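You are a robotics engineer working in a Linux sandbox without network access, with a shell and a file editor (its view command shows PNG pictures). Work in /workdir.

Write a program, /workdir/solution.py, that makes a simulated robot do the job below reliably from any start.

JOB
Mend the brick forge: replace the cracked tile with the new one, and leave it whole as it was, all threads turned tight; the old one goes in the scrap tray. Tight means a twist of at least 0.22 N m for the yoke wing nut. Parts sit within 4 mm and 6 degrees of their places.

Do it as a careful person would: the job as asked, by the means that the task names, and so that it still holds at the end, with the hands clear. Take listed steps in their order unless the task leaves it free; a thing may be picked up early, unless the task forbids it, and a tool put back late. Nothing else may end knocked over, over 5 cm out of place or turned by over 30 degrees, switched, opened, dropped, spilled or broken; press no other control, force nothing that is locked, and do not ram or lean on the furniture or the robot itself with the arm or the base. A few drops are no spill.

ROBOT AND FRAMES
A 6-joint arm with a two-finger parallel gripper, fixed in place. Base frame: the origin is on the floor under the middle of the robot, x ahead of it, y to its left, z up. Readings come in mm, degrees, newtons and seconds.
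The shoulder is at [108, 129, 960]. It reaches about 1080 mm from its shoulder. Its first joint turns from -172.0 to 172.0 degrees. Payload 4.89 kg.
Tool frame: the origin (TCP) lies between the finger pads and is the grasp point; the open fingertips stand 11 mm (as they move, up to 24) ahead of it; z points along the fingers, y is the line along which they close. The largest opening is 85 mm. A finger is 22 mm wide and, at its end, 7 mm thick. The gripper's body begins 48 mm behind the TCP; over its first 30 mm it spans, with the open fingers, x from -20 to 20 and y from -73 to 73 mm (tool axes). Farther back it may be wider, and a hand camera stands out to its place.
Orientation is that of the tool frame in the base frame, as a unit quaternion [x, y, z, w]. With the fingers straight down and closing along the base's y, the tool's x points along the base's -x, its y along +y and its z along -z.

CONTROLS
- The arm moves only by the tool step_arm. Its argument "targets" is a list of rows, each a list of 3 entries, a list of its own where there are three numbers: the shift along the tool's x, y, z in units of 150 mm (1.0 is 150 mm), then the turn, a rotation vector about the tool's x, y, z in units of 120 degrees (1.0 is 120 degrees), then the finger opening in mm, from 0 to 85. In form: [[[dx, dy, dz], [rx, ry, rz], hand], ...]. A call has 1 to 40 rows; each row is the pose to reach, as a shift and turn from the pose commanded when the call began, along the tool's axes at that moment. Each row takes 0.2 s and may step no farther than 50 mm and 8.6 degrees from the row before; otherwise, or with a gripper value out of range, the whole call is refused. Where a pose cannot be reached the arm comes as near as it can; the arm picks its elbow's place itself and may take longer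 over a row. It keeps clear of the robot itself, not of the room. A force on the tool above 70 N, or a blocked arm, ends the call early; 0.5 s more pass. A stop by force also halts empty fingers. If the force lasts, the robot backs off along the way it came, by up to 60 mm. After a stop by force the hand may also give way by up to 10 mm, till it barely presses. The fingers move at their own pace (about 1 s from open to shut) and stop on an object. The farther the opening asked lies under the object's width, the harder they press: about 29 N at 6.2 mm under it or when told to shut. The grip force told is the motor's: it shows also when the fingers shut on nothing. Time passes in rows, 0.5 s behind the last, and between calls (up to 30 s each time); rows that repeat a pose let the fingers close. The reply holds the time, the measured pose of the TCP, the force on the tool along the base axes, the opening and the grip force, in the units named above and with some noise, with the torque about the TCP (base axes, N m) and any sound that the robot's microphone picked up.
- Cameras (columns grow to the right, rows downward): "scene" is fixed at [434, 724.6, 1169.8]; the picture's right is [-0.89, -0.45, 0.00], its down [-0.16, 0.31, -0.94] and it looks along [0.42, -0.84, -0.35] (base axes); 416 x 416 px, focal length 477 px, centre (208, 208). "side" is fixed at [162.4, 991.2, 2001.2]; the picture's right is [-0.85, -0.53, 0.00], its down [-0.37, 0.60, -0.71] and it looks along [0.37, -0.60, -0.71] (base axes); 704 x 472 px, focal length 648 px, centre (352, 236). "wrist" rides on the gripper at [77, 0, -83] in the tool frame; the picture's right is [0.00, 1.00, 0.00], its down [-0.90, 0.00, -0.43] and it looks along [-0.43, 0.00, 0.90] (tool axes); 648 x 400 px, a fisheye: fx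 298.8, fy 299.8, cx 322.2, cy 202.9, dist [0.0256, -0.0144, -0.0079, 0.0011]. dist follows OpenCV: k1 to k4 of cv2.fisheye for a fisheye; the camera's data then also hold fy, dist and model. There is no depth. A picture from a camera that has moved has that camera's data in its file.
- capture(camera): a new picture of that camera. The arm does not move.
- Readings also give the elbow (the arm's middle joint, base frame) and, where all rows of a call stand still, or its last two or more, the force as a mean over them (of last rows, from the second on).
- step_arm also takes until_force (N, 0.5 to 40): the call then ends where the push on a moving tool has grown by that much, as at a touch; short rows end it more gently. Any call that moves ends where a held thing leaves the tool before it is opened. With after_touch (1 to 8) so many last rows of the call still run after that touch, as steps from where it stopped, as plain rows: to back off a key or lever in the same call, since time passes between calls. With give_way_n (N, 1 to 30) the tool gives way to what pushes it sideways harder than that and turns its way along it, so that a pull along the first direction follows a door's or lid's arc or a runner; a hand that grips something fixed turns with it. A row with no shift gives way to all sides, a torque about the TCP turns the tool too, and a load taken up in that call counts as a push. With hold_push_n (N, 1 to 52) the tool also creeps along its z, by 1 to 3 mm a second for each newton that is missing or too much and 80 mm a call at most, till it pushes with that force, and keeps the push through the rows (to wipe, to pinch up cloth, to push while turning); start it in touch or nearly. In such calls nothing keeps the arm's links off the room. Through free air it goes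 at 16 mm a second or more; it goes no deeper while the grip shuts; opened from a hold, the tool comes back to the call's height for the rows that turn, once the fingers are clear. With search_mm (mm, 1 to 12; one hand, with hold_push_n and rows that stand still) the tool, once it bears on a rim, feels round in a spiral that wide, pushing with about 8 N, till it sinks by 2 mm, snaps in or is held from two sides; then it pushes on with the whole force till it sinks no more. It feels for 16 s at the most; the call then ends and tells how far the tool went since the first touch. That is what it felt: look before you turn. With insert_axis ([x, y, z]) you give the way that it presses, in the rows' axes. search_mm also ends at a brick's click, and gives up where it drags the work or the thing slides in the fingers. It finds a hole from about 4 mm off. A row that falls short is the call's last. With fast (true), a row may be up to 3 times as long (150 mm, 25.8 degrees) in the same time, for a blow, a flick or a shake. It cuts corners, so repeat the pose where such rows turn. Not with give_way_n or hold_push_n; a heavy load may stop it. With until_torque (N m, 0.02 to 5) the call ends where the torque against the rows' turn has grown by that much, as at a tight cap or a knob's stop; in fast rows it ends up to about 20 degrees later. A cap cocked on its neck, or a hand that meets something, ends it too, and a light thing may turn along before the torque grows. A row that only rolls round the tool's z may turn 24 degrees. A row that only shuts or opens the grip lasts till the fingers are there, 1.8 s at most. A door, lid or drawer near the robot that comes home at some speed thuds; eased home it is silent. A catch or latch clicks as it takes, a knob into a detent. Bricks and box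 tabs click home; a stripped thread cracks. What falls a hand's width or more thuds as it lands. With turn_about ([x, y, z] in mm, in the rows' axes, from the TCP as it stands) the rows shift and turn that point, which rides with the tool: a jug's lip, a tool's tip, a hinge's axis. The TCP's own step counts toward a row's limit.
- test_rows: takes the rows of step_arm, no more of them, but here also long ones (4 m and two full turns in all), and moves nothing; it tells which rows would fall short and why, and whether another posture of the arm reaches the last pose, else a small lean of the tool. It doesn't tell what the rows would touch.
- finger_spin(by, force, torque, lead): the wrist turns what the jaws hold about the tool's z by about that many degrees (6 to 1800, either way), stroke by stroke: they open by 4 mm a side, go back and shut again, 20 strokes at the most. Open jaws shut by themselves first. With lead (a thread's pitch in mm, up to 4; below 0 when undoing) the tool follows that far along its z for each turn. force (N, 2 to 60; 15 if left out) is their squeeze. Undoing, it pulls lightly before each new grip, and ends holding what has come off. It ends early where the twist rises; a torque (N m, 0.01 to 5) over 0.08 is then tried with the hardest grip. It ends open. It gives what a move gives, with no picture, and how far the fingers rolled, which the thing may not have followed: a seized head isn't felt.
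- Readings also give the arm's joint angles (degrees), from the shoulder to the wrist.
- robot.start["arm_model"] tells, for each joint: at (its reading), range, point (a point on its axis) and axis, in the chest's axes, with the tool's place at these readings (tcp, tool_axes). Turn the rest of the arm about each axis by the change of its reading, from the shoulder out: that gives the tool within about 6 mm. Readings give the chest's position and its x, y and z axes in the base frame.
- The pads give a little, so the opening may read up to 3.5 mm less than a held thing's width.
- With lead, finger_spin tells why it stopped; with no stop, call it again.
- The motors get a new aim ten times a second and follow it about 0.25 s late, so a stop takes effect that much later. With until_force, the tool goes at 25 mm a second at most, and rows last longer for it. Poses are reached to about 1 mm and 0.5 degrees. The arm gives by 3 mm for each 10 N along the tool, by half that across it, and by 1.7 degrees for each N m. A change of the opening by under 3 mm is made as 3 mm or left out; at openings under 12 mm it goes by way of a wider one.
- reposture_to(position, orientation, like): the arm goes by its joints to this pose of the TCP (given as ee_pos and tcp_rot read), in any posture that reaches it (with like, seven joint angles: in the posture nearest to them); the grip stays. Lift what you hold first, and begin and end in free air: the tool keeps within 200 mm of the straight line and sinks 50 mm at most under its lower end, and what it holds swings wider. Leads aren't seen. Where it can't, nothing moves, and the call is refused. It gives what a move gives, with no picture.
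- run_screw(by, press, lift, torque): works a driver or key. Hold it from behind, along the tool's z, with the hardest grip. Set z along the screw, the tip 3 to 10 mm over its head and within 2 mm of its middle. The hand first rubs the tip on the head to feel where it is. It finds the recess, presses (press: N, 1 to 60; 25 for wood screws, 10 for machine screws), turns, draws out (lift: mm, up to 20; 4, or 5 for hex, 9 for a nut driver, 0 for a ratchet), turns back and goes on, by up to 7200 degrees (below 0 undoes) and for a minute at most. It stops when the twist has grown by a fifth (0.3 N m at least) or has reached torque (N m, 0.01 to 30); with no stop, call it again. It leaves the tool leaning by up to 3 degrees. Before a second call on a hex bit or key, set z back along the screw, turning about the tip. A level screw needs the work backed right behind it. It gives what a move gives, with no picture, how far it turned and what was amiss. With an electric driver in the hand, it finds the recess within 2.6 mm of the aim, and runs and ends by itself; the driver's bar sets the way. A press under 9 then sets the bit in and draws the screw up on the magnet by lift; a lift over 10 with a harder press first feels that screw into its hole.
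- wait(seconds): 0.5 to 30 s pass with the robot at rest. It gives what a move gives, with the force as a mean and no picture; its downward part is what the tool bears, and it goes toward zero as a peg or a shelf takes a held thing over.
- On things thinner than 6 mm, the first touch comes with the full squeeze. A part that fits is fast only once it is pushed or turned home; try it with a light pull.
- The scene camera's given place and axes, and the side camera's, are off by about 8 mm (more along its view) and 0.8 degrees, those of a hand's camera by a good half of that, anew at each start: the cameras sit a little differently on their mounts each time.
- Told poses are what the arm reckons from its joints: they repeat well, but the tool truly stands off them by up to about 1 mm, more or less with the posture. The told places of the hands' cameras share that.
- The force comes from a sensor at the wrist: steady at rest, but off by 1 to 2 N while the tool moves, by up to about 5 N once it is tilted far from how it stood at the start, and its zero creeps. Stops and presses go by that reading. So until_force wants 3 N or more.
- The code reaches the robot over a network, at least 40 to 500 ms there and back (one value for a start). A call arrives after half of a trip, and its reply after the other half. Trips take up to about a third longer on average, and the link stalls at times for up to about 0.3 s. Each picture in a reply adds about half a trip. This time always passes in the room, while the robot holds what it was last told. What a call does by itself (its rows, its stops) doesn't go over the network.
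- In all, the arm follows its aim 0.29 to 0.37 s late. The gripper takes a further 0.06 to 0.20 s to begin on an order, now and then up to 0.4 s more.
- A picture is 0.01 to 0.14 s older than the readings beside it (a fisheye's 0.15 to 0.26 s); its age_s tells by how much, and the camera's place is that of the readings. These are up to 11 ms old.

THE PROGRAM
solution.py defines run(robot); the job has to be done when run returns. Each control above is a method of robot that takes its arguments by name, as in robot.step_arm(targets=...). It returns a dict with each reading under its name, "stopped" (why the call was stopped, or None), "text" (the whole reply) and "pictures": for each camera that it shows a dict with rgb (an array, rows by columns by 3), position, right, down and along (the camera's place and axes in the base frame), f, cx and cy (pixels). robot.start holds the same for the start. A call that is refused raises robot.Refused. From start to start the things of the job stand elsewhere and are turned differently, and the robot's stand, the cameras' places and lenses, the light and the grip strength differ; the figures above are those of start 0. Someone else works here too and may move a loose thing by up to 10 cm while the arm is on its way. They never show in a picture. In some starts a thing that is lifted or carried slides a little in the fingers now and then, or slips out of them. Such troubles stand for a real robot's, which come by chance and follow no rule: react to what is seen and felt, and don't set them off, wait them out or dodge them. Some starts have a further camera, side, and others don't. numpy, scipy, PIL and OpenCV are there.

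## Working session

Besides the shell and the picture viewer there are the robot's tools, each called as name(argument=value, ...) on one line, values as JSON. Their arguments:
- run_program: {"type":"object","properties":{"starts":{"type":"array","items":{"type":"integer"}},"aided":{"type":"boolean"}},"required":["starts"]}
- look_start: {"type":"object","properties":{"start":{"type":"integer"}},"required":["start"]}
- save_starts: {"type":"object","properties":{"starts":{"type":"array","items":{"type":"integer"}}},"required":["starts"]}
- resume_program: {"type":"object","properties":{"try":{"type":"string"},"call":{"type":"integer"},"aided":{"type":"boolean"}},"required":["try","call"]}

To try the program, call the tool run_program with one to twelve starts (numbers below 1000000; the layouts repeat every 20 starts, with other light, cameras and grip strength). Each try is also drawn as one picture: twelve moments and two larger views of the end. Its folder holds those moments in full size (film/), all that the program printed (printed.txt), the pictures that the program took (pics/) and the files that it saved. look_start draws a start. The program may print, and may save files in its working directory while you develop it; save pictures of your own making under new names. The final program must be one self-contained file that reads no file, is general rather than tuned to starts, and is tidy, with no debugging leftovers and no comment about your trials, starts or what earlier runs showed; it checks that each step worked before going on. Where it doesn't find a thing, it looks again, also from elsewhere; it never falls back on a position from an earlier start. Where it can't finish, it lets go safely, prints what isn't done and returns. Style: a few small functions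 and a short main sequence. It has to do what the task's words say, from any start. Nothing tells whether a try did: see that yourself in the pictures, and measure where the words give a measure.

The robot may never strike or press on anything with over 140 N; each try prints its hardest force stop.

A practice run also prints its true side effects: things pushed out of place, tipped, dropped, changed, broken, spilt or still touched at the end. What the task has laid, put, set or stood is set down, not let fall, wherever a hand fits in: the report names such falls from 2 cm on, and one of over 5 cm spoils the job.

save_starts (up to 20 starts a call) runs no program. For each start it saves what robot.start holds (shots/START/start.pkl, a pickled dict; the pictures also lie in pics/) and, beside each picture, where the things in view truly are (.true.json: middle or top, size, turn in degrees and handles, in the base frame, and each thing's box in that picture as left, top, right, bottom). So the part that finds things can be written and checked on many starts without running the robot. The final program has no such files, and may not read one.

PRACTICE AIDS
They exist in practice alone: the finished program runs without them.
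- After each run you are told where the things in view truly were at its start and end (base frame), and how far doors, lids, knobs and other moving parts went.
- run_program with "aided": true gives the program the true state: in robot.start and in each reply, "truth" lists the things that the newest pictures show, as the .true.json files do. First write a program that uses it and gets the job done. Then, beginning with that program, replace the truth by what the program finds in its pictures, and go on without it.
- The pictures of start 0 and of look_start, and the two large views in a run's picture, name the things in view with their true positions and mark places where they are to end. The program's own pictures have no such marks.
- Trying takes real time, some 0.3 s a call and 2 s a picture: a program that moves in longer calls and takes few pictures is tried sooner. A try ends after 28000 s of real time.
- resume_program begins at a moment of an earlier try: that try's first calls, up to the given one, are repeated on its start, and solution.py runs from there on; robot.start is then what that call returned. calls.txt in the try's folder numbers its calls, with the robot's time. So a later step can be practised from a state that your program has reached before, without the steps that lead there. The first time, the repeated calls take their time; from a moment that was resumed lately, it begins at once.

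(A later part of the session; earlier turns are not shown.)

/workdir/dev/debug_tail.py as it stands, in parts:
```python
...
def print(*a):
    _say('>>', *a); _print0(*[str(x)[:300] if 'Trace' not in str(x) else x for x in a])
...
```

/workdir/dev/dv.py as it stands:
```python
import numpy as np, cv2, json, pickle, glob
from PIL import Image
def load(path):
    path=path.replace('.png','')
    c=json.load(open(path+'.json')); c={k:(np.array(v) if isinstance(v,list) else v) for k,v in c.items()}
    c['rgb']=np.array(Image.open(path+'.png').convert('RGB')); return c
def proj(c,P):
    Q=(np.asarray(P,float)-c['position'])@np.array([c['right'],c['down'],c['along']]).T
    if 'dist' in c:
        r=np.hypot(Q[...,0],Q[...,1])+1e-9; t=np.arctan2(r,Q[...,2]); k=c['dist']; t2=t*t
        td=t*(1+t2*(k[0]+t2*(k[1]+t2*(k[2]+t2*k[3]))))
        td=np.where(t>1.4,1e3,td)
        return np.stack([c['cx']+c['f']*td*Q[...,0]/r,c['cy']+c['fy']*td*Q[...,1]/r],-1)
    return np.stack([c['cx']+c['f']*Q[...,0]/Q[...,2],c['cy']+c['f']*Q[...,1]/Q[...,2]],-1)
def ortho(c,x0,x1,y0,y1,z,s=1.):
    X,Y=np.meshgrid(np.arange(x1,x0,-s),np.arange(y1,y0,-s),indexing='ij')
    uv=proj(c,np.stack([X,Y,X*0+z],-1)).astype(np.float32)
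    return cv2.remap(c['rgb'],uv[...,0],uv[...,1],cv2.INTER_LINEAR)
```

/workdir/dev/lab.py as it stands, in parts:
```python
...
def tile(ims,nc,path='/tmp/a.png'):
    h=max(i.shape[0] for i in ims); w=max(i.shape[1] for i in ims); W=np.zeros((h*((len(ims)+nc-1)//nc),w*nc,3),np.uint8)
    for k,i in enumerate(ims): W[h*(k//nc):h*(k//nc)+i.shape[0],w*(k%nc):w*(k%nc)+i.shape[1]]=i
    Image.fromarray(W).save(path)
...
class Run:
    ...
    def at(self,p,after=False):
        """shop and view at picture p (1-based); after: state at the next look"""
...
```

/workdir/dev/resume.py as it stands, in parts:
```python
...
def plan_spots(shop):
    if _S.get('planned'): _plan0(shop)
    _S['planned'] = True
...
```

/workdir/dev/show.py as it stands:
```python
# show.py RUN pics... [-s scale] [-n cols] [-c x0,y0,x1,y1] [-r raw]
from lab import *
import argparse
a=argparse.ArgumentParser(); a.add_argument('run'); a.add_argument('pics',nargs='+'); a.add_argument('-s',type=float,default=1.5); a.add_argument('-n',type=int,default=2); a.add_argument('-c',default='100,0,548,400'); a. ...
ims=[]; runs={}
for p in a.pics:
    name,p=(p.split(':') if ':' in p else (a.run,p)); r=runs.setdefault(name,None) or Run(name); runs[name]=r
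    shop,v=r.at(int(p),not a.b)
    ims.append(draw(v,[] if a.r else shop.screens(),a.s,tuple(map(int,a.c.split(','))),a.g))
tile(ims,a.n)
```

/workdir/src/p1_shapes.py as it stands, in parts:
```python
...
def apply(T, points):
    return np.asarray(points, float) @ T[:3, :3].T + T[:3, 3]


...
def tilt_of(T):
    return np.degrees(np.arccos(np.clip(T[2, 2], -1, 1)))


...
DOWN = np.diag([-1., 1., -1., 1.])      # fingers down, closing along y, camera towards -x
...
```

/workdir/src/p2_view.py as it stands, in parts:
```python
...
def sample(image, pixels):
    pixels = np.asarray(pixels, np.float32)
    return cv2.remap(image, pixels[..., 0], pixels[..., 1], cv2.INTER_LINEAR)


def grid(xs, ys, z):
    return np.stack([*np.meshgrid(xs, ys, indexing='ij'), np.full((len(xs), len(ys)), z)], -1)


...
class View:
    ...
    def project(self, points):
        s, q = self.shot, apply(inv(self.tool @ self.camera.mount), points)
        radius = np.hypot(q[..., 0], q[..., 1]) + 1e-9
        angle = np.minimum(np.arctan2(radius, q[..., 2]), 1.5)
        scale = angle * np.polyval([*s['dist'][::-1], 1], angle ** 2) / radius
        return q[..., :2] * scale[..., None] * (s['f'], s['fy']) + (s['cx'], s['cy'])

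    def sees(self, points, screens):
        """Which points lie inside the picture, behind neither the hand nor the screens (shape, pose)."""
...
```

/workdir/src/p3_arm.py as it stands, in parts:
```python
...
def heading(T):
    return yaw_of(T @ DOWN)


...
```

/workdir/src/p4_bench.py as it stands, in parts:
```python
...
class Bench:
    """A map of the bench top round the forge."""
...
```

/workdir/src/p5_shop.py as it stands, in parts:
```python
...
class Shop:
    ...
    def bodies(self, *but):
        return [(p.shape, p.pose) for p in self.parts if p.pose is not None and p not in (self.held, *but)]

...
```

run_program(starts=[1,2,6,7,8,9,11,15,16,18,19,20], aided=true)

```text
start 1: the program ran to its end; ended at 564 s after 225 calls; force stops 0; side effects: kiln roof is still touched; picture: runs/016_start1/film.png
truly, at the start (base frame, mm): brick forge frame middle [858.0, 47.0, 818.0], turned -90.0 degrees; new tile middle [893.0, 220.0, 750.0], turned -67.0 degrees; stepped wall brick middle [875.0, 8.0, 806.0], turned -90.0 degrees; stepped wall brick middle [876.0, 86.0, 806.0], turned 90.0 degrees; roof brick middle [876.0, 47.0, 876.0], turned -90.0 degrees; clamp yoke middle [876.0, 47.0, 879.0], turned -90.0 degrees; gas burner tube middle [875.0, 47.0, 935.0], turned -90.0 degrees; yoke wing nut middle [876.0, 127.0, 886.0], turned -90.0 degrees; yoke wing nut middle [875.0, -33.0, 886.0], turned -90.0 degrees; cracked tile middle [876.0, 47.0, 776.0], turned -90.0 degrees; scrap tray top [860.0, -185.0, 744.0], turned -90.0 degrees
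truly, at the end (base frame, mm): brick forge frame middle [858.0, 47.0, 818.0], turned -90.0 degrees; new tile middle [893.0, 220.0, 750.0], turned -67.0 degrees; stepped wall brick middle [875.0, 8.0, 806.0], turned -90.0 degrees; stepped wall brick middle [876.0, 86.0, 806.0], turned 90.0 degrees; back brick middle [935.0, 47.0, 815.0], turned -90.0 degrees; roof brick middle [742.0, -193.0, 986.0], turned -88.0 degrees; clamp yoke middle [724.0, 294.0, 749.0], turned -75.0 degrees; gas burner tube middle [716.0, -193.0, 821.0], turned -90.0 degrees; yoke wing nut middle [796.0, 263.0, 751.0], turned -60.0 degrees; yoke wing nut middle [685.0, 215.0, 751.0], turned -60.0 degrees; cracked tile middle [875.0, 47.0, 776.0], turned -90.0 degrees; scrap tray top [860.0, -185.0, 744.0], turned -90.0 degrees; scrap tray middle [860.0, -185.0, 755.0], turned -90.0 degrees; fire extinguisher middle [949.0, -475.0, 859.0], turned 180.0 degrees
Stopped: there is no room for the parts on the bench. Not done: remove the roof, remove the back brick, remove the right wall, remove the left wall, remove the cracked tile, install the new tile, install the left wall, install the right wall, install the back brick, install the roof, install the yoke, install the left wing nut, install the right wing nut, clamp 
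Traceback (most recent call last):
  File "solution.py", line 1122, in run
    _run0(robot)
    ~~~~~^^^^^^^
  File "solution.py", line 1050, in run
    withdraw(shop)
    ~~~~~~~~^^^^^^
  File "solution.py", line 1027, in withdraw
    recover(shop)
    ~~~~~~~^^^^^^
  File "solution.py", line 1008, in recover
    set_aside(shop, shop.held)
    ~~~~~~~~~^^^^^^^^^^^^^^^^^
  File "solution.py", line 1000, in set_aside
    (scrap if part is shop.old_tile else park)(shop, part)
    ~~~~~~~~~~~~~~~~~~~~~~~~~~~~~~~~~~~~~~~~~~^^^^^^^^^^^^
  File "solution.py", line 833, in park
    hover(shop, part.spot, 90)
    ~~~~~^^^^^^^^^^^^^^^^^^^^^
  File "solution.py", line 1094, in g
    r = f(*a, **k)
  File "solution.py", line 1084, in hover
    _S['scores'] = []; return _hover0(*a)
                              ~~~~~~~^^^^
  File "solution.py", line 784, in hover
    travel(shop, raised(goal, height) @ inv(shop.hold))
                 ~~~~~~^^^^^^^^^^^^^^
  File "solution.py", line 34, in raised
    return pose(z=height) @ T
           ~~~~~~~~~~~~~~~^~~
ValueError: matmul: Input operand 1 does not have enough dimensions (has 0, gufunc core with signature (n?,k),(k,m?)->(n?,m?) requires 1)

start 2: the program ran to its end; ended at 1458 s after 597 calls; force stops 0; side effects: none; picture: runs/016_start2/film.png
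truly, at the start (base frame, mm): brick forge frame middle [729.0, -10.0, 818.0], turned -122.0 degrees; new tile middle [779.0, 224.0, 750.0], turned -6.0 degrees; stepped wall brick middle [724.0, -52.0, 806.0], turned -122.0 degrees; stepped wall brick middle [765.0, 14.0, 806.0], turned 58.0 degrees; back brick middle [795.0, -50.0, 815.0], turned -122.0 degrees; roof brick middle [744.0, -19.0, 876.0], turned -122.0 degrees; clamp yoke middle [744.0, -19.0, 879.0], turned -122.0 degrees; gas burner tube middle [744.0, -19.0, 935.0], turned -122.0 degrees; yoke wing nut middle [786.0, 49.0, 886.0], turned -122.0 degrees; yoke wing nut middle [702.0, -87.0, 886.0], turned -122.0 degrees; cracked tile middle [744.0, -19.0, 776.0], turned -122.0 degrees; scrap tray top [810.0, -235.0, 744.0], turned -90.0 degrees; door middle [49.0, -596.0, 999.0], turned to 0.0 degrees (shut 0.0, open 100.0)
truly, at the end (base frame, mm): brick forge frame middle [729.0, -10.0, 818.0], turned -122.0 degrees; new tile middle [744.0, -19.0, 776.0], turned -122.0 degrees; stepped wall brick middle [723.0, -52.0, 806.0], turned -122.0 degrees; stepped wall brick middle [764.0, 15.0, 806.0], turned 58.0 degrees; back brick middle [795.0, -50.0, 815.0], turned -121.0 degrees; roof brick middle [744.0, -19.0, 876.0], turned -122.0 degrees; clamp yoke middle [743.0, -19.0, 879.0], turned -122.0 degrees; gas burner tube middle [744.0, -19.0, 935.0], turned -121.0 degrees; yoke wing nut middle [786.0, 49.0, 886.0], turned 17.0 degrees; yoke wing nut middle [702.0, -87.0, 886.0], turned 16.0 degrees; cracked tile middle [811.0, -236.0, 754.0], turned -90.0 degrees; scrap tray top [810.0, -235.0, 744.0], turned -90.0 degrees
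truly, parts that move: door turns from 0 (shut) to 100 (open) degrees: 0 at the start, 0 to 0 on the way, 0 at the end
The forge is mended.

start 6: the program ran to its end; ended at 1316 s after 630 calls; force stops 0; side effects: none; picture: runs/016_start6/film.png
truly, at the start (base frame, mm): brick forge frame middle [775.0, 109.0, 818.0], turned -87.0 degrees; new tile middle [884.0, 330.0, 750.0], turned 74.0 degrees; stepped wall brick middle [794.0, 70.0, 806.0], turned -87.0 degrees; stepped wall brick middle [791.0, 148.0, 806.0], turned 93.0 degrees; roof brick middle [793.0, 109.0, 876.0], turned -87.0 degrees; clamp yoke middle [793.0, 109.0, 879.0], turned -87.0 degrees; gas burner tube middle [793.0, 109.0, 935.0], turned -87.0 degrees; yoke wing nut middle [789.0, 189.0, 886.0], turned -87.0 degrees; yoke wing nut middle [796.0, 29.0, 886.0], turned -87.0 degrees; cracked tile middle [793.0, 109.0, 776.0], turned -87.0 degrees; scrap tray top [810.0, -135.0, 744.0], turned -90.0 degrees
truly, at the end (base frame, mm): brick forge frame middle [775.0, 109.0, 818.0], turned -88.0 degrees; new tile middle [793.0, 110.0, 776.0], turned 92.0 degrees; stepped wall brick middle [794.0, 70.0, 806.0], turned -87.0 degrees; stepped wall brick middle [790.0, 149.0, 806.0], turned 92.0 degrees; roof brick middle [793.0, 110.0, 876.0], turned -88.0 degrees; clamp yoke middle [792.0, 109.0, 879.0], turned -87.0 degrees; gas burner tube middle [794.0, 109.0, 935.0], turned -88.0 degrees; yoke wing nut middle [789.0, 189.0, 886.0], turned -140.0 degrees; yoke wing nut middle [796.0, 29.0, 886.0], turned -124.0 degrees; cracked tile middle [811.0, -136.0, 754.0], turned -90.0 degrees; scrap tray top [810.0, -135.0, 744.0], turned -90.0 degrees; scrap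 tray middle [810.0, -135.0, 755.0], turned -90.0 degrees
The forge is mended.

start 7: the program ran to its end; ended at 1689 s after 774 calls; force stops 0; side effects: none; picture: runs/016_start7/film.png
truly, at the start (base frame, mm): brick forge frame middle [720.0, 1.0, 818.0], turned -101.0 degrees; new tile middle [697.0, 280.0, 750.0], turned -56.0 degrees; stepped wall brick middle [730.0, -41.0, 806.0], turned -101.0 degrees; stepped wall brick middle [745.0, 36.0, 806.0], turned 79.0 degrees; roof brick middle [738.0, -2.0, 876.0], turned -101.0 degrees; clamp yoke middle [738.0, -2.0, 879.0], turned -101.0 degrees; gas burner tube middle [737.0, -2.0, 935.0], turned -101.0 degrees; yoke wing nut middle [753.0, 76.0, 886.0], turned -101.0 degrees; yoke wing nut middle [723.0, -81.0, 886.0], turned -101.0 degrees; cracked tile middle [738.0, -2.0, 776.0], turned -101.0 degrees; scrap tray top [660.0, -185.0, 744.0], turned -90.0 degrees; brass wire brush middle [574.0, 415.0, 746.0], turned -180.0 degrees; fine bench stone middle [560.0, 505.0, 761.0], turned -90.0 degrees; coarse slip stone middle [515.0, 505.0, 746.0], turned 0.0 degrees; polishing paste pot middle [705.0, 415.0, 764.0], turned -90.0 degrees; honing oil bottle middle [790.0, 415.0, 790.0], turned -90.0 degrees
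truly, at the end (base frame, mm): brick forge frame middle [720.0, 1.0, 818.0], turned -101.0 degrees; new tile middle [738.0, -2.0, 776.0], turned -101.0 degrees; stepped wall brick middle [730.0, -41.0, 806.0], turned -101.0 degrees; stepped wall brick middle [745.0, 36.0, 806.0], turned 79.0 degrees; roof brick middle [738.0, -2.0, 876.0], turned -101.0 degrees; clamp yoke middle [738.0, -2.0, 879.0], turned -101.0 degrees; gas burner tube middle [739.0, -2.0, 935.0], turned -101.0 degrees; yoke wing nut middle [752.0, 76.0, 886.0], turned 157.0 degrees; yoke wing nut middle [722.0, -81.0, 886.0], turned -119.0 degrees; cracked tile middle [661.0, -186.0, 754.0], turned -90.0 degrees; scrap tray top [660.0, -185.0, 744.0], turned -90.0 degrees; scrap tray middle [660.0, -185.0, 755.0], turned -90.0 degrees
Trying again: the back brick does not sit in its place.
Trying again: the back brick does not sit in its place.
Trying again: the back brick does not sit in its place.
Trying again: the back brick does not sit in its place.
The forge is mended.

start 8: the program ran to its end; ended at 1251 s after 612 calls; force stops 0; side effects: none; picture: runs/016_start8/film.png
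truly, at the start (base frame, mm): brick forge frame middle [773.0, -40.0, 818.0], turned -96.0 degrees; new tile middle [772.0, 208.0, 750.0], turned -25.0 degrees; stepped wall brick middle [786.0, -81.0, 806.0], turned -96.0 degrees; stepped wall brick middle [794.0, -3.0, 806.0], turned 84.0 degrees; roof brick middle [790.0, -42.0, 876.0], turned -96.0 degrees; clamp yoke middle [790.0, -42.0, 879.0], turned -96.0 degrees; gas burner tube middle [790.0, -42.0, 935.0], turned -96.0 degrees; yoke wing nut middle [799.0, 37.0, 886.0], turned -96.0 degrees; yoke wing nut middle [781.0, -122.0, 886.0], turned -96.0 degrees; cracked tile middle [790.0, -42.0, 776.0], turned -96.0 degrees; scrap tray top [760.0, -235.0, 744.0], turned -90.0 degrees
truly, at the end (base frame, mm): brick forge frame middle [773.0, -40.0, 818.0], turned -96.0 degrees; new tile middle [790.0, -42.0, 776.0], turned -96.0 degrees; stepped wall brick middle [785.0, -81.0, 806.0], turned -96.0 degrees; stepped wall brick middle [793.0, -3.0, 806.0], turned 84.0 degrees; roof brick middle [790.0, -43.0, 876.0], turned -96.0 degrees; clamp yoke middle [789.0, -41.0, 879.0], turned -96.0 degrees; gas burner tube middle [790.0, -43.0, 935.0], turned -96.0 degrees; yoke wing nut middle [799.0, 37.0, 886.0], turned -133.0 degrees; yoke wing nut middle [781.0, -122.0, 886.0], turned -141.0 degrees; cracked tile middle [763.0, -238.0, 754.0], turned -90.0 degrees; scrap tray top [760.0, -235.0, 744.0], turned -90.0 degrees
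The forge is mended.

start 9: the program ran to its end; ended at 1422 s after 612 calls; force stops 0; side effects: none; picture: runs/016_start9/film.png
truly, at the start (base frame, mm): brick forge frame middle [799.0, 133.0, 818.0], turned -90.0 degrees; new tile middle [820.0, 392.0, 750.0], turned -173.0 degrees; stepped wall brick middle [817.0, 94.0, 806.0], turned -90.0 degrees; stepped wall brick middle [817.0, 172.0, 806.0], turned 90.0 degrees; roof brick middle [817.0, 133.0, 876.0], turned -90.0 degrees; clamp yoke middle [817.0, 133.0, 879.0], turned -90.0 degrees; gas burner tube middle [817.0, 133.0, 935.0], turned -90.0 degrees; yoke wing nut middle [817.0, 213.0, 886.0], turned -90.0 degrees; yoke wing nut middle [817.0, 53.0, 886.0], turned -90.0 degrees; cracked tile middle [817.0, 133.0, 776.0], turned -90.0 degrees; scrap tray top [760.0, -85.0, 744.0], turned -90.0 degrees; scrap tray middle [760.0, -85.0, 755.0], turned -90.0 degrees
truly, at the end (base frame, mm): brick forge frame middle [799.0, 133.0, 818.0], turned -90.0 degrees; new tile middle [817.0, 133.0, 776.0], turned -90.0 degrees; stepped wall brick middle [817.0, 93.0, 806.0], turned -90.0 degrees; stepped wall brick middle [816.0, 172.0, 806.0], turned 90.0 degrees; roof brick middle [817.0, 133.0, 876.0], turned -90.0 degrees; clamp yoke middle [816.0, 133.0, 879.0], turned -89.0 degrees; gas burner tube middle [816.0, 133.0, 935.0], turned -90.0 degrees; yoke wing nut middle [816.0, 213.0, 886.0], turned 51.0 degrees; yoke wing nut middle [817.0, 53.0, 886.0], turned 49.0 degrees; cracked tile middle [760.0, -86.0, 754.0], turned -90.0 degrees; scrap tray top [760.0, -85.0, 744.0], turned -90.0 degrees; scrap tray middle [760.0, -85.0, 755.0], turned -90.0 degrees
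The forge is mended.

start 11: the program ran to its end; ended at 1446 s after 661 calls; force stops 0; side effects: none; picture: runs/016_start11/film.png
truly, at the start (base frame, mm): brick forge frame middle [837.0, -17.0, 818.0], turned -106.0 degrees; new tile middle [823.0, 228.0, 750.0], turned 90.0 degrees; stepped wall brick middle [843.0, -60.0, 806.0], turned -106.0 degrees; stepped wall brick middle [865.0, 15.0, 806.0], turned 74.0 degrees; roof brick middle [854.0, -22.0, 876.0], turned -106.0 degrees; clamp yoke middle [854.0, -22.0, 879.0], turned -106.0 degrees; gas burner tube middle [854.0, -22.0, 935.0], turned -106.0 degrees; yoke wing nut middle [876.0, 55.0, 886.0], turned -106.0 degrees; yoke wing nut middle [832.0, -99.0, 886.0], turned -106.0 degrees; cracked tile middle [854.0, -22.0, 776.0], turned -106.0 degrees; scrap tray top [810.0, -235.0, 744.0], turned -90.0 degrees
truly, at the end (base frame, mm): brick forge frame middle [837.0, -17.0, 818.0], turned -106.0 degrees; new tile middle [854.0, -22.0, 776.0], turned 74.0 degrees; stepped wall brick middle [843.0, -60.0, 806.0], turned -106.0 degrees; stepped wall brick middle [865.0, 16.0, 806.0], turned 74.0 degrees; roof brick middle [855.0, -22.0, 876.0], turned -106.0 degrees; clamp yoke middle [854.0, -23.0, 879.0], turned -106.0 degrees; gas burner tube middle [854.0, -22.0, 935.0], turned -106.0 degrees; yoke wing nut middle [876.0, 55.0, 886.0], turned 40.0 degrees; yoke wing nut middle [832.0, -99.0, 886.0], turned 30.0 degrees; cracked tile middle [811.0, -235.0, 754.0], turned -90.0 degrees; scrap tray top [810.0, -235.0, 744.0], turned -90.0 degrees
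Trying again: the new tile does not go in.
Trying again: the new tile is not in the fingers.
The forge is mended.

start 15: the program ran to its end; ended at 778 s after 334 calls; force stops 0; side effects: none; picture: runs/016_start15/film.png
truly, at the start (base frame, mm): brick forge frame middle [743.0, 86.0, 818.0], turned -90.0 degrees; new tile middle [671.0, 290.0, 750.0], turned 74.0 degrees; stepped wall brick middle [760.0, 47.0, 806.0], turned -90.0 degrees; stepped wall brick middle [760.0, 125.0, 806.0], turned 90.0 degrees; roof brick middle [760.0, 86.0, 876.0], turned -90.0 degrees; clamp yoke middle [760.0, 86.0, 879.0], turned -90.0 degrees; gas burner tube middle [760.0, 86.0, 935.0], turned -90.0 degrees; yoke wing nut middle [761.0, 166.0, 886.0], turned -90.0 degrees; yoke wing nut middle [760.0, 6.0, 886.0], turned -90.0 degrees; cracked tile middle [760.0, 86.0, 776.0], turned -90.0 degrees; scrap tray top [760.0, -135.0, 744.0], turned -90.0 degrees; scrap tray middle [760.0, -135.0, 755.0], turned -90.0 degrees; fire extinguisher middle [849.0, -425.0, 859.0], turned 180.0 degrees
truly, at the end (base frame, mm): brick forge frame middle [743.0, 86.0, 818.0], turned -90.0 degrees; new tile middle [671.0, 290.0, 750.0], turned 74.0 degrees; stepped wall brick middle [760.0, 47.0, 806.0], turned -90.0 degrees; stepped wall brick middle [760.0, 125.0, 806.0], turned 90.0 degrees; back brick middle [708.0, 354.0, 754.0], turned 61.0 degrees; roof brick middle [840.0, 287.0, 770.0], turned -180.0 degrees; clamp yoke middle [600.0, -73.0, 749.0], turned -90.0 degrees; gas burner tube middle [735.0, 383.0, 821.0], turned -90.0 degrees; yoke wing nut middle [921.0, -177.0, 751.0], turned -59.0 degrees; yoke wing nut middle [825.0, 405.0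, 751.0], turned 55.0 degrees; cracked tile middle [760.0, 86.0, 776.0], turned -90.0 degrees; scrap tray top [760.0, -135.0, 744.0], turned -90.0 degrees; scrap tray middle [760.0, -135.0, 755.0], turned -90.0 degrees
Stopped: the back brick could not be set down. Not done: remove the back brick, remove the right wall, remove the left wall, remove the cracked tile, install the new tile, install the left wall, install the right wall, install the back brick, install the roof, install the yoke, install the left wing nut, install the right wing nut, clamp the yoke, install

start 16: the program ran to its end; ended at 469 s after 177 calls; force stops 0; side effects: none; picture: runs/016_start16/film.png
truly, at the start (base frame, mm): brick forge frame middle [795.0, 12.0, 818.0], turned -97.0 degrees; new tile middle [758.0, 279.0, 750.0], turned -33.0 degrees; stepped wall brick middle [808.0, -29.0, 806.0], turned -97.0 degrees; stepped wall brick middle [817.0, 48.0, 806.0], turned 83.0 degrees; roof brick middle [813.0, 10.0, 876.0], turned -97.0 degrees; clamp yoke middle [813.0, 10.0, 879.0], turned -97.0 degrees; gas burner tube middle [812.0, 10.0, 935.0], turned -97.0 degrees; yoke wing nut middle [822.0, 89.0, 886.0], turned -97.0 degrees; yoke wing nut middle [803.0, -70.0, 886.0], turned -97.0 degrees; cracked tile middle [813.0, 10.0, 776.0], turned -97.0 degrees; scrap tray top [810.0, -185.0, 744.0], turned -90.0 degrees
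truly, at the end (base frame, mm): brick forge frame middle [795.0, 12.0, 818.0], turned -97.0 degrees; new tile middle [758.0, 279.0, 750.0], turned -33.0 degrees; stepped wall brick middle [808.0, -29.0, 806.0], turned -97.0 degrees; stepped wall brick middle [817.0, 48.0, 806.0], turned 83.0 degrees; roof brick middle [812.0, 10.0, 876.0], turned -97.0 degrees; clamp yoke middle [812.0, 10.0, 879.0], turned -97.0 degrees; gas burner tube middle [868.0, 297.0, 821.0], turned -90.0 degrees; yoke wing nut middle [822.0, 89.0, 886.0], turned -97.0 degrees; yoke wing nut middle [855.0, 380.0, 753.0], turned 65.0 degrees; cracked tile middle [812.0, 10.0, 776.0], turned -97.0 degrees; scrap tray top [810.0, -185.0, 744.0], turned -90.0 degrees
Stopped: the right wing nut could not be set down. Not done: remove the right wing nut, remove the left wing nut, remove the yoke, remove the roof, remove the back brick, remove the right wall, remove the left wall, remove the cracked tile, install the new tile, install the left wall, install the right wall, install the back brick, install the roof, install t

start 18: the program ran to its end; ended at 1547 s after 708 calls; force stops 0; side effects: none; picture: runs/016_start18/film.png
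truly, at the start (base frame, mm): brick forge frame middle [852.0, 41.0, 818.0], turned -87.0 degrees; new tile middle [855.0, 259.0, 750.0], turned -57.0 degrees; stepped wall brick middle [871.0, 3.0, 806.0], turned -87.0 degrees; stepped wall brick middle [867.0, 81.0, 806.0], turned 93.0 degrees; roof brick middle [869.0, 42.0, 876.0], turned -87.0 degrees; clamp yoke middle [869.0, 42.0, 879.0], turned -87.0 degrees; gas burner tube middle [869.0, 42.0, 935.0], turned -87.0 degrees; yoke wing nut middle [865.0, 122.0, 886.0], turned -87.0 degrees; yoke wing nut middle [874.0, -38.0, 886.0], turned -87.0 degrees; cracked tile middle [869.0, 42.0, 776.0], turned -87.0 degrees; scrap tray top [810.0, -185.0, 744.0], turned -90.0 degrees
truly, at the end (base frame, mm): brick forge frame middle [851.0, 41.0, 818.0], turned -87.0 degrees; new tile middle [868.0, 42.0, 776.0], turned -87.0 degrees; stepped wall brick middle [871.0, 3.0, 806.0], turned -86.0 degrees; stepped wall brick middle [866.0, 82.0, 806.0], turned 93.0 degrees; roof brick middle [869.0, 43.0, 876.0], turned -87.0 degrees; clamp yoke middle [868.0, 43.0, 879.0], turned -86.0 degrees; gas burner tube middle [870.0, 43.0, 935.0], turned -88.0 degrees; yoke wing nut middle [864.0, 122.0, 886.0], turned -126.0 degrees; yoke wing nut middle [873.0, -37.0, 886.0], turned -128.0 degrees; cracked tile middle [811.0, -186.0, 754.0], turned -90.0 degrees; scrap tray top [810.0, -185.0, 744.0], turned -90.0 degrees
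Trying again: the back brick does not sit in its place.
Trying again: the back brick does not sit in its place.
The forge is mended.

start 19: the program ran to its end; ended at 976 s after 375 calls; force stops 0; side effects: kiln burner on the floor; kiln roof is still touched; picture: runs/016_start19/film.png
truly, at the start (base frame, mm): brick forge frame middle [864.0, -60.0, 818.0], turned -61.0 degrees; new tile middle [838.0, 198.0, 750.0], turned 21.0 degrees; stepped wall brick middle [898.0, -85.0, 806.0], turned -61.0 degrees; stepped wall brick middle [860.0, -17.0, 806.0], turned 119.0 degrees; back brick middle [932.0, -22.0, 815.0], turned -61.0 degrees; roof brick middle [879.0, -51.0, 876.0], turned -61.0 degrees; clamp yoke middle [879.0, -51.0, 879.0], turned -61.0 degrees; gas burner tube middle [879.0, -51.0, 935.0], turned -61.0 degrees; yoke wing nut middle [840.0, 19.0, 886.0], turned -61.0 degrees; yoke wing nut middle [918.0, -121.0, 886.0], turned -61.0 degrees; cracked tile middle [879.0, -51.0, 776.0], turned -61.0 degrees; scrap tray top [860.0, -285.0, 744.0], turned -90.0 degrees
truly, at the end (base frame, mm): brick forge frame middle [864.0, -60.0, 818.0], turned -61.0 degrees; new tile middle [838.0, 198.0, 750.0], turned 21.0 degrees; stepped wall brick middle [898.0, -86.0, 806.0], turned -61.0 degrees; stepped wall brick middle [860.0, -18.0, 806.0], turned 119.0 degrees; back brick middle [932.0, -22.0, 815.0], turned -61.0 degrees; roof brick middle [734.0, -11.0, 961.0], turned -75.0 degrees; clamp yoke middle [711.0, -149.0, 749.0], turned 90.0 degrees; gas burner tube middle [369.0, -323.0, 18.0], turned 71.0 degrees; yoke wing nut middle [678.0, 61.0, 751.0], turned -90.0 degrees; yoke wing nut middle [717.0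, -284.0, 751.0], turned 0.0 degrees; cracked tile middle [879.0, -52.0, 776.0], turned -61.0 degrees; scrap tray top [860.0, -285.0, 744.0], turned -90.0 degrees; scrap tray middle [860.0, -285.0, 755.0], turned -90.0 degrees; brass wire brush middle [774.0, 315.0, 746.0], turned -180.0 degrees; polishing paste pot middle [905.0, 315.0, 764.0], turned -90.0 degrees; brick forge leaflet middle [1148.0, -20.0, 873.0], turned -85.0 degrees
Stopped: the roof could not be set down. Not done: remove the roof, remove the back brick, remove the right wall, remove the left wall, remove the cracked tile, install the new tile, install the left wall, install the right wall, install the back brick, install the roof, install the yoke, install the left wing nut, install the right wing nut, clamp 
Traceback (most recent call last):
  File "solution.py", line 1122, in run
    _run0(robot)
    ~~~~~^^^^^^^
  File "solution.py", line 1050, in run
    withdraw(shop)
    ~~~~~~~~^^^^^^
  File "solution.py", line 1030, in withdraw
    travel(shop, raised(shop.held.spot, 90) @ inv(shop.hold))
                 ~~~~~~^^^^^^^^^^^^^^^^^^^^
  File "solution.py", line 34, in raised
    return pose(z=height) @ T
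           ~~~~~~~~~~~~~~~^~~
ValueError: matmul: Input operand 1 does not have enough dimensions (has 0, gufunc core with signature (n?,k),(k,m?)->(n?,m?) requires 1)

start 20: the program ran to its end; ended at 1138 s after 483 calls; force stops 0; side effects: none; picture: runs/016_start20/film.png
truly, at the start (base frame, mm): brick forge frame middle [807.0, 39.0, 818.0], turned -67.0 degrees; new tile middle [720.0, 271.0, 750.0], turned -66.0 degrees; stepped wall brick middle [838.0, 10.0, 806.0], turned -67.0 degrees; stepped wall brick middle [807.0, 82.0, 806.0], turned 113.0 degrees; roof brick middle [823.0, 46.0, 876.0], turned -67.0 degrees; clamp yoke middle [823.0, 46.0, 879.0], turned -67.0 degrees; gas burner tube middle [823.0, 46.0, 935.0], turned -67.0 degrees; yoke wing nut middle [791.0, 120.0, 886.0], turned -67.0 degrees; yoke wing nut middle [854.0, -28.0, 886.0], turned -67.0 degrees; cracked tile middle [823.0, 46.0, 776.0], turned -67.0 degrees; scrap tray top [810.0, -185.0, 744.0], turned -90.0 degrees; scrap tray middle [810.0, -185.0, 755.0], turned -90.0 degrees
truly, at the end (base frame, mm): brick forge frame middle [789.0, 3.0, 818.0], turned -52.0 degrees; new tile middle [720.0, 271.0, 750.0], turned -66.0 degrees; stepped wall brick middle [827.0, -17.0, 806.0], turned -52.0 degrees; stepped wall brick middle [779.0, 44.0, 806.0], turned 128.0 degrees; back brick middle [849.0, 50.0, 815.0], turned -52.0 degrees; roof brick middle [866.0, 363.0, 798.0], turned -176.0 degrees; clamp yoke middle [719.0, 174.0, 749.0], turned 15.0 degrees; gas burner tube middle [646.0, 375.0, 821.0], turned -90.0 degrees; yoke wing nut middle [631.0, -106.0, 751.0], turned 76.0 degrees; yoke wing nut middle [663.0, -147.0, 751.0],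 turned 16.0 degrees; cracked tile middle [803.0, 14.0, 776.0], turned -52.0 degrees; scrap tray top [810.0, -185.0, 744.0], turned -90.0 degrees
Stopped: the roof could not be set down. Not done: remove the roof, remove the back brick, remove the right wall, remove the left wall, remove the cracked tile, install the new tile, install the left wall, install the right wall, install the back brick, install the roof, install the yoke, install the left wing nut, install the right wing nut, clamp
```

```bash
cd /workdir/runs; cat > ../dev/tr.sh <<'E'
#!/bin/bash
# tr.sh RUN from count : trace lines without the long score lists
sed -E 's/ (frame|wall|nut|brick|roof|yoke|tile|burner|tray):0?([0-9.]+)/ \2/g; s/ +/ /g; s/-0\. /0 /g' /workdir/runs/$1/trace.txt | tail -n +$2 | head -$3 | cut -c1-${4:-150}
E
chmod +x ../dev/tr.sh; for r in 1 15; do echo == $r; n=$(grep -n 'see roof' 016_start$r/trace.txt | head -1 | cut -d: -f1); ../dev/tr.sh 016_start$r $n 14; done; echo == 16; ../dev/tr.sh 016_start16 6 12
```

```text
== 1
[463s c178 p19] see roof .89 .94 moved[-0.1 -0.8 0.2 0 ] seat[-0.2 0. 0.2 -0.2] frame[ 0.1 -0.8 0. 0.2]
[478s c185 p20] hover roof [83. 83.] hold[-0.5 -0.3 0.6 -0.1 0.1 0.1]
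[494s c194 p20] lower 29.9 off[ 0.1 0 29.9 -0.2] F[-0.8 -0.3 0.6]
[501s c197 p21] see scrap tray NO .00 .00 moved[ 0. 0. 0. -0.]
[505s c199 p22] see scrap tray .81 .81 .81 .83 moved[0.3 0.2 0.1 0.4]
[512s c201 p23] see new tile NO .00 .00 moved[0 0 0. -0.]
[515s c203 p24] see new tile NO .00 .00 moved[0 0 0. -0.]
[519s c205 p25] see new tile 1.00 moved[0 0.8 -0.1 0 ]
[525s c207 p26] see yoke .94 moved[-0.1 0. 0. 0. ]
[528s c209 p27] see left wing nut NO .00 .00 moved[ 0. 0 0. -0.]
[532s c211 p28] see left wing nut .76 .78 .78 .74 moved[-0.5 0.4 0. -0.9]
[537s c213 p29] see right wing nut NO .00 .42 .42 .31 moved[0. 0. 0. 0.]
[542s c215 p30] see right wing nut .80 .75 .72 .73 moved[-0.1 0.3 0 -1.3]
[547s c217 p31] see burner NO .00 .00 moved[ 0. 0 0. 0.]
== 15
[433s c178 p19] see roof .90 .94 moved[ 0.3 -0.2 0.2 0 ] seat[ 0.1 -0.1 0.2 -0.1] frame[ 0.2 -0.1 0. 0.1]
[448s c185 p20] hover roof [91. 91.] hold[-0.6 -0.1 -0.5 -0.2 0.2 0.2]
[456s c188 p20] lower 0.5 off[-0.3 0.1 0.5 -0.1] F[-0.1 0.4 -2.9]
[462s c192 p21] see roof .95 moved[-0.4 0. 0.1 0.2]
[465s c194 p22] see back brick .86 1.00 moved[0.2 0.2 0.1 0.1] seat[0.9 0.4 0.1 0.1] frame[ 0.7 0.2 0. 0 ]
[482s c201 p23] hover back brick [69. 68.] hold[ 0. -0.6 2.2 0. -0.1 2.1]
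[492s c206 p23] lower 9.1 off[ 1. -0.5 9.1 0 ] F[-0.3 0.2 1.3]
[498s c209 p24] see scrap tray .82 .82 .87 .57 .83 .87 .57 moved[ 0.5 -1. 0. 0. ]
[504s c211 p25] see new tile .97 moved[ 0.8 -1.4 0. -0.1]
[508s c213 p26] see roof 1.00 moved[-0.2 -0.2 0. -0.1]
[512s c215 p27] see yoke .91 moved[ 0.5 -0.6 0 0.1]
[516s c217 p28] see left wing nut .77 .77 .55 .75 .76 .56 .76 .76 moved[-0.7 -0.4 0 1.8]
[523s c219 p29] see right wing nut .90 moved[0 0.2 0 -0.6]
[527s c221 p30] see burner NO .27 .24 moved[0. 0. 0. 0.]
== 16
[91s c30 p10] see right wing nut .95 .95 moved[-0.2 -0.1 0. 0. ] seat[0.6 0.3 0. 0.1] frame[ 0.8 0.3 0. 0 ]
[238s c84 p10] lifts True
[238s c84 p10] unscrewed, w 16.8
[245s c87 p11] hover right wing nut [65. 51. 54. 43. 57. 26.] hold[ 0. -0.1 -0.7 0.2 -0.1 4.2]
[255s c92 p11] lower 47.1 off[-0.2 0.6 47.1 -0.1] F[-0.6 0. 0.6]
[262s c95 p12] see scrap tray .64 .64 .67 .48 .64 .72 .48 .80 moved[ 0.1 -0.5 0.1 -0.1]
[269s c97 p13] see new tile .98 moved[-0.5 -0.2 0 -0.2]
[274s c99 p14] see burner .78 .77 .36 .78 .36 .78 moved[-0.8 0.3 0 0. ]
[280s c101 p15] hover right wing nut [69. 64. 44. 38. 51. 44.] hold[ 0.1 -0.1 -1.1 0.4 0. 4.5]
[290s c106 p15] lower 47.4 off[ 0.5 -0.4 47.4 0 ] F[-0.5 0.2 0.6]
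[297s c109 p16] see scrap tray .85 moved[ 0.1 -0.3 0.1 0. ]
[302s c111 p17] see new tile .96 moved[ 0.1 0. -0.1 0.1]
```

```bash
cd /workdir/runs; for r in 19 20; do echo == $r; n=$(grep -n 'see yoke' 016_start$r/trace.txt | head -1 | cut -d: -f1); ../dev/tr.sh 016_start$r $n 13; done
```

```text
== 19
[445s c162 p16] see yoke .93 .85 moved[-0.2 0.5 0 0. ] seat[-0.1 0.2 0 -0.1] frame[ 0.1 -0.3 0. 0.1]
[465s c169 p17] hover yoke [73. 73.] hold[ 0.3 -0.1 -0.1 -0.3 0.2 0.2]
[475s c172 p17] lower 0.2 off[ 0.4 -0.4 0.2 0 ] F[ 0.1 0.2 -2.5]
[481s c176 p18] see yoke .90 moved[ 0.1 -0.4 -0.1 0 ]
[486s c178 p19] see roof .78 .87 moved[ 0.3 0.1 0.3 -0.2] seat[-0.8 0.5 0.3 -0.1] frame[ 1.1 -0.3 0. -0.1]
[502s c185 p20] hover roof [61. 63.] hold[-0.3 0.9 0.4 -1.6 -0.1 -0.8]
[514s c190 p20] lower 9.8 off[ 0.5 0.2 9.8 -0.3] F[ 0. 0.4 -3. ]
[520s c193 p21] see scrap tray NO .00 .00 moved[ 0. 0. 0. -0.]
[525s c195 p22] see scrap tray .89 moved[ 1. -0.3 0.1 0. ]
[531s c197 p23] see new tile NO .00 .00 moved[0. 0. 0. 0.]
[535s c199 p24] see new tile .97 moved[0. 0.7 0. 0. ]
[542s c200 p24] !! None | time: 542.0 ee_pos: [602.3, -124.2, 957.4] tcp_rot: [-0.705, 0.709, 0.001, -0.001] contact_force: [-0.3, 0.5, -3.9] mean for
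[542s c201 p25] see yoke .81 .56 .60 .79 moved[ 0.4 -0.4 0. 0.1]
== 20
[418s c162 p16] see yoke .99 .87 moved[-0.2 0.4 -0.1 -0.2] seat[-0.1 0.1 -0.1 0 ] frame[ 0.1 -0.4 0. -0.1]
[435s c169 p17] hover yoke [82. 82.] hold[ 0.6 -0.3 0 -0.3 0.1 0.1]
[444s c172 p17] lower -0.4 off[ 0.1 0.2 -0.4 0.2] F[ 0.1 0.7 -2.6]
[449s c176 p18] see yoke .84 .84 .83 .85 moved[ 0.1 0.4 -0.1 -0.1]
[454s c178 p19] see roof .87 .87 moved[-0.5 -0.4 0.2 -0.1] seat[-0.4 -0.1 0.2 -0.2] frame[-0.1 -0.3 0. 0.2]
[469s c185 p20] hover roof [87. 86.] hold[-1.2 0.1 0.2 0.2 0.2 0. ]
[479s c190 p20] lower 26.1 off[-0.3 -0.2 26.1 0.1] F[-0.1 0.3 -3. ]
[486s c193 p21] see scrap tray NO .00 .00 moved[ 0. 0. 0 0.]
[490s c195 p22] see scrap tray NO .45 .48 moved[ 0. 0. 0 0.]
[494s c197 p23] see scrap tray .66 .66 .66 .66 moved[ 0.9 -0.3 0 -0.1]
[500s c199 p24] see new tile NO .00 .00 moved[0. 0. 0. 0.]
[503s c201 p25] see new tile NO .00 .00 moved[0. 0. 0. 0.]
[507s c203 p26] see new tile .85 moved[ 1.5 0 0 -0.4]
```

```bash
cd /workdir/dev; cat > cl.py <<'E'
import sys,pickle,numpy as np
from lab import heading,tilt_of,DOWN
L=pickle.load(open(f'/workdir/runs/{sys.argv[1]}/log.pkl','rb'))
for i in range(int(sys.argv[2])-1,int(sys.argv[3])):
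    c=L['calls'][i]
    if c[0]!='move': print(i+1,c[0]); continue
    T=c[4]; t=c[9]; extra=t[t.find('sound'):][:60] if 'sound' in t else ''
    print(i+1,c[1],c[2] or '',np.round(T[:3,3],1),f'h{heading(T):.0f} t{tilt_of(T@DOWN):.0f} w{c[5]} F{c[6]} T{c[7]}',(c[8] or '')[:45],extra)
E
python3 cl.py 016_start1 186 194; python3 cl.py 016_start15 202 206; python3 cl.py 016_start16 88 92; python3 cl.py 016_start19 186 190; python3 cl.py 016_start20 186 190; python3 show.py 016_start1 20 016_start15:23 016_start16:11 016_start19:20 016_start20:20 -n 2 -s 1
```

```text
186 2  [875.3 352.1 886.7] h30 t0 w30.0 F[-0.6, -0.2, -4.0] T[0.02, -0.08, 0.0]  
187 25 {'until_force': 6} [875.  351.9 835.9] h30 t0 w30.0 F[-0.1, -0.1, -4.1] T[-0.02, 0.02, 0.0] stopped in row 15: the force on the tool chan 
188 3  [875.2 352.  836.5] h30 t0 w30.0 F[-0.3, 0.0, -3.9] T[-0.05, -0.01, 0.0]  
189 13 {'until_force': 6} [875.2 351.4 831.3] h30 t0 w30.0 F[-1.0, 0.2, -4.2] T[-0.06, -0.09, 0.0] stopped in row 4: the force on the tool chang 
190 3  [875.2 351.4 831.7] h30 t0 w30.0 F[-0.9, 0.0, -4.3] T[-0.03, -0.09, -0.01]  
191 12 {'until_force': 6} [875.5 351.6 826.9] h30 t0 w30.0 F[-0.7, -0.2, 0.1] T[0.0, -0.08, 0.03] stopped in row 5: the force on the tool chang 
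192 3  [875.1 351.5 827. ] h30 t0 w30.0 F[-1.0, -0.5, 0.2] T[0.1, 0.09, 0.07]  
193 10 {'until_force': 6} [875.1 351.4 826.9] h30 t0 w30.0 F[-0.6, -0.3, 1.3] T[0.18, 0.03, 0.04] stopped in row 3: the force on the tool chang 
194 3  [875.  351.4 826.9] h30 t0 w30.0 F[-0.8, -0.3, 0.6] T[0.15, 0.03, 0.02]  
202 2  [639.9 373.6 890.2] h-13 t0 w28.2 F[-0.2, -0.1, 0.1] T[0.03, -0.03, 0.01]  
203 25 {'until_force': 6} [640.  374.2 809. ] h-13 t0 w28.2 F[-0.3, -0.3, 2.0] T[0.06, -0.02, 0.02] stopped in row 23: the force on the tool chan 
204 3  [640.  374.3 809. ] h-13 t0 w28.2 F[-0.6, -0.1, 1.3] T[0.03, -0.04, 0.01]  
205 5 {'until_force': 6} [640.  374.3 809. ] h-13 t0 w28.2 F[-0.2, 0.1, 1.7] T[0.03, 0.01, 0.02] stopped in row 3: the force on the tool chang 
206 3  [639.6 373.4 809.2] h-13 t0 w28.2 F[-0.3, 0.2, 1.3] T[0.03, 0.0, 0.02]  
88 2  [852.7 384.5 854.7] h64 t0 w16.8 F[-1.2, 0.3, 1.1] T[-0.03, -0.19, 0.01]  
89 25 {'until_force': 6} [853.2 384.7 812.1] h64 t0 w16.8 F[-0.8, -0.1, 1.4] T[0.04, -0.15, -0.01] stopped in row 14: the force on the tool chan 
90 3  [852.6 385.6 812.1] h64 t0 w16.8 F[-1.0, -0.3, 0.4] T[0.05, -0.17, -0.01]  
91 15 {'until_force': 6} [852.6 385.6 812.1] h64 t0 w16.8 F[-0.8, -0.1, 0.9] T[0.04, -0.17, -0.01] stopped in row 3: the force on the tool chang 
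92 3  [852.6 385.6 812.1] h64 t0 w16.8 F[-0.6, 0.0, 0.6] T[0.03, -0.12, -0.01]  
186 2  [758.2 108.4 886.3] h-61 t2 w30.0 F[0.0, 0.7, -4.1] T[-0.08, -0.02, 0.01]  
187 25 {'until_force': 6} [758.  108.  806.5] h-61 t2 w30.0 F[-0.3, 0.1, -3.8] T[-0.03, -0.07, 0.02] stopped in row 22: the force on the tool chan 
188 3  [758.2 107.9 807. ] h-61 t2 w30.0 F[-0.2, 0.3, -3.9] T[-0.05, -0.04, 0.02]  
189 6 {'until_force': 6} [758.4 107.9 806.2] h-61 t1 w30.0 F[0.0, 0.3, -2.2] T[0.09, -0.11, -0.02] stopped in row 3: the force on the tool chang 
190 3  [758.4 107.9 806.3] h-61 t2 w30.0 F[0.0, 0.4, -3.0] T[-0.02, -0.1, 0.0]  
186 2  [861.5 333.5 886.9] h-60 t0 w30.1 F[-0.1, 0.8, -4.1] T[-0.08, -0.01, -0.01]  
187 25 {'until_force': 6} [861.8 333.1 822.7] h-60 t0 w30.1 F[0.2, 0.6, -1.8] T[-0.13, -0.07, -0.01] stopped in row 18: the force on the tool chan 
188 3  [861.2 333.8 823. ] h-60 t0 w30.1 F[0.5, 0.3, -2.9] T[-0.06, -0.01, -0.02]  
189 9 {'until_force': 6} [861.3 333.8 823. ] h-60 t0 w30.1 F[0.1, 0.2, -2.3] T[-0.03, 0.0, -0.02] stopped in row 3: the force on the tool chang 
190 3  [861.4 333.8 823. ] h-60 t0 w30.1 F[-0.1, 0.3, -3.0] T[-0.04, -0.03, -0.01]  
```

View /tmp/a.png

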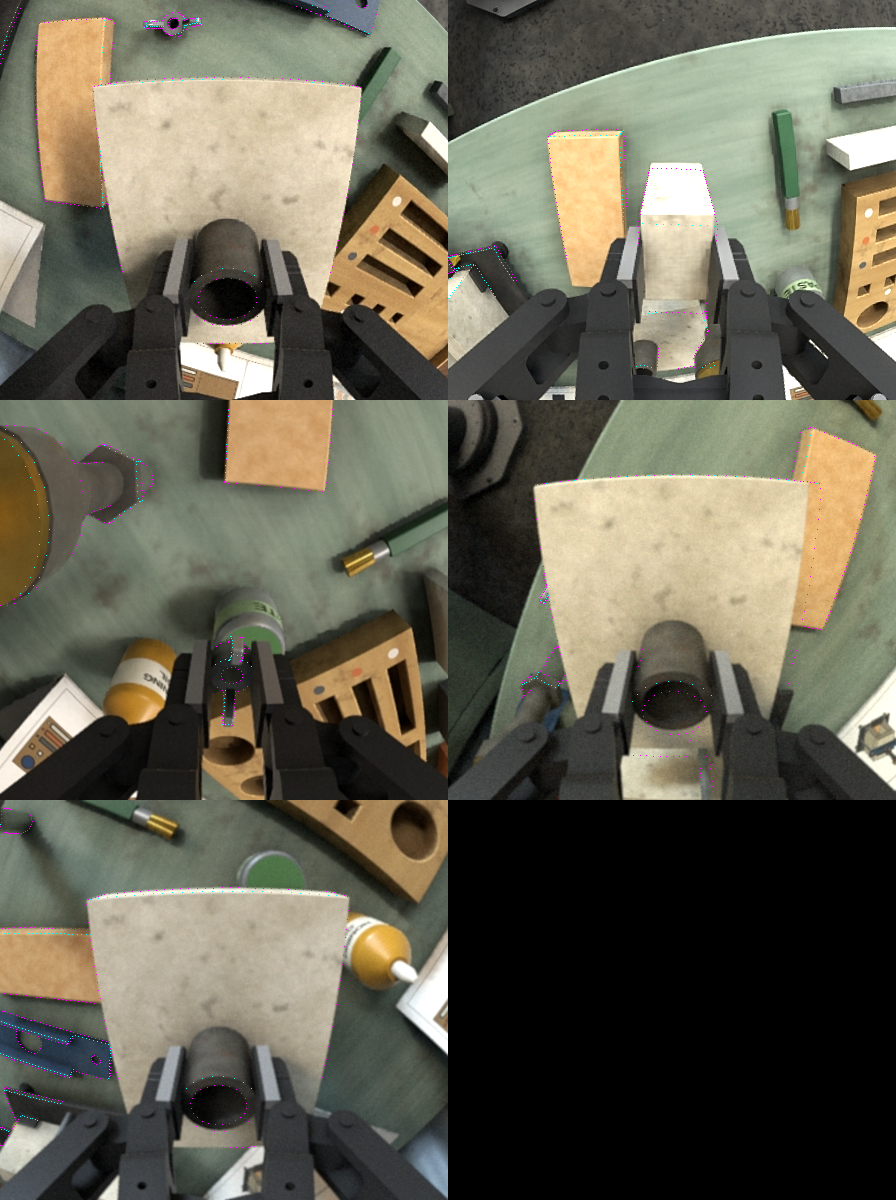

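```bash
cd /workdir/dev; cat > t23.py <<'E'
from lab import *
def ortho(shop,views):
    g=shop.bench.ground; G=grid(np.arange(g[0,0,0],g[-1,0,0]+4,2),np.arange(g[0,0,1],g[0,-1,1]+4,2),shop.bench.z); out=[]
    for v in views:
        im=sample(v.rgb,v.project(G)); ok=v.sees(G,[(v.hand,v.tool)]); im[~ok]=np.nan; out.append(im)
    return out
def bmap(name,fresh=False,nviews=6):
    R=Run(name); shop,_=R.at(nviews+1); views=[R.at(p)[1] for p in range(1,nviews+1)]
    if fresh:
        for p in shop.parts: p.spot=None
        shop.bench=Bench(shop.frame.pose,views,shop.bodies()); plan_spots(shop)
    os_=ortho(shop,views); im=os_[-1].copy()
    for o in os_[::-1]: m=np.isnan(im); im[m]=o[m]
    im=np.nan_to_num(im).clip(0,255).astype(np.uint8)
    c=cv2.resize(np.uint8(shop.bench.clear),None,fx=2,fy=2,interpolation=0)
    cv2.drawContours(im,cv2.findContours(c,cv2.RETR_LIST,cv2.CHAIN_APPROX_NONE)[0],-1,(255,0,255),1)
    for p in shop.parts:
        for T,col in ((p.spot,(255,255,0)),(p.pose if not p.seated else None,(0,255,255))):
            if T is not None:
                pts=(apply(T,p.shape.corners)[:,:2]-shop.bench.ground[0,0,:2])/2
                cv2.polylines(im,[cv2.convexHull(np.int32(pts[:,::-1]))],True,col,1)
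    return np.ascontiguousarray(im[::-1,::-1][40:370])
if __name__=='__main__':
    fresh='-f' in sys.argv
    tile([bmap(n,fresh) for n in sys.argv[1:] if n!='-f'],2)
E
python3 t23.py 016_start1 016_start15 016_start16 016_start19 016_start20 016_start9 2>&1 | tail -3
```

```text
(no output)
```

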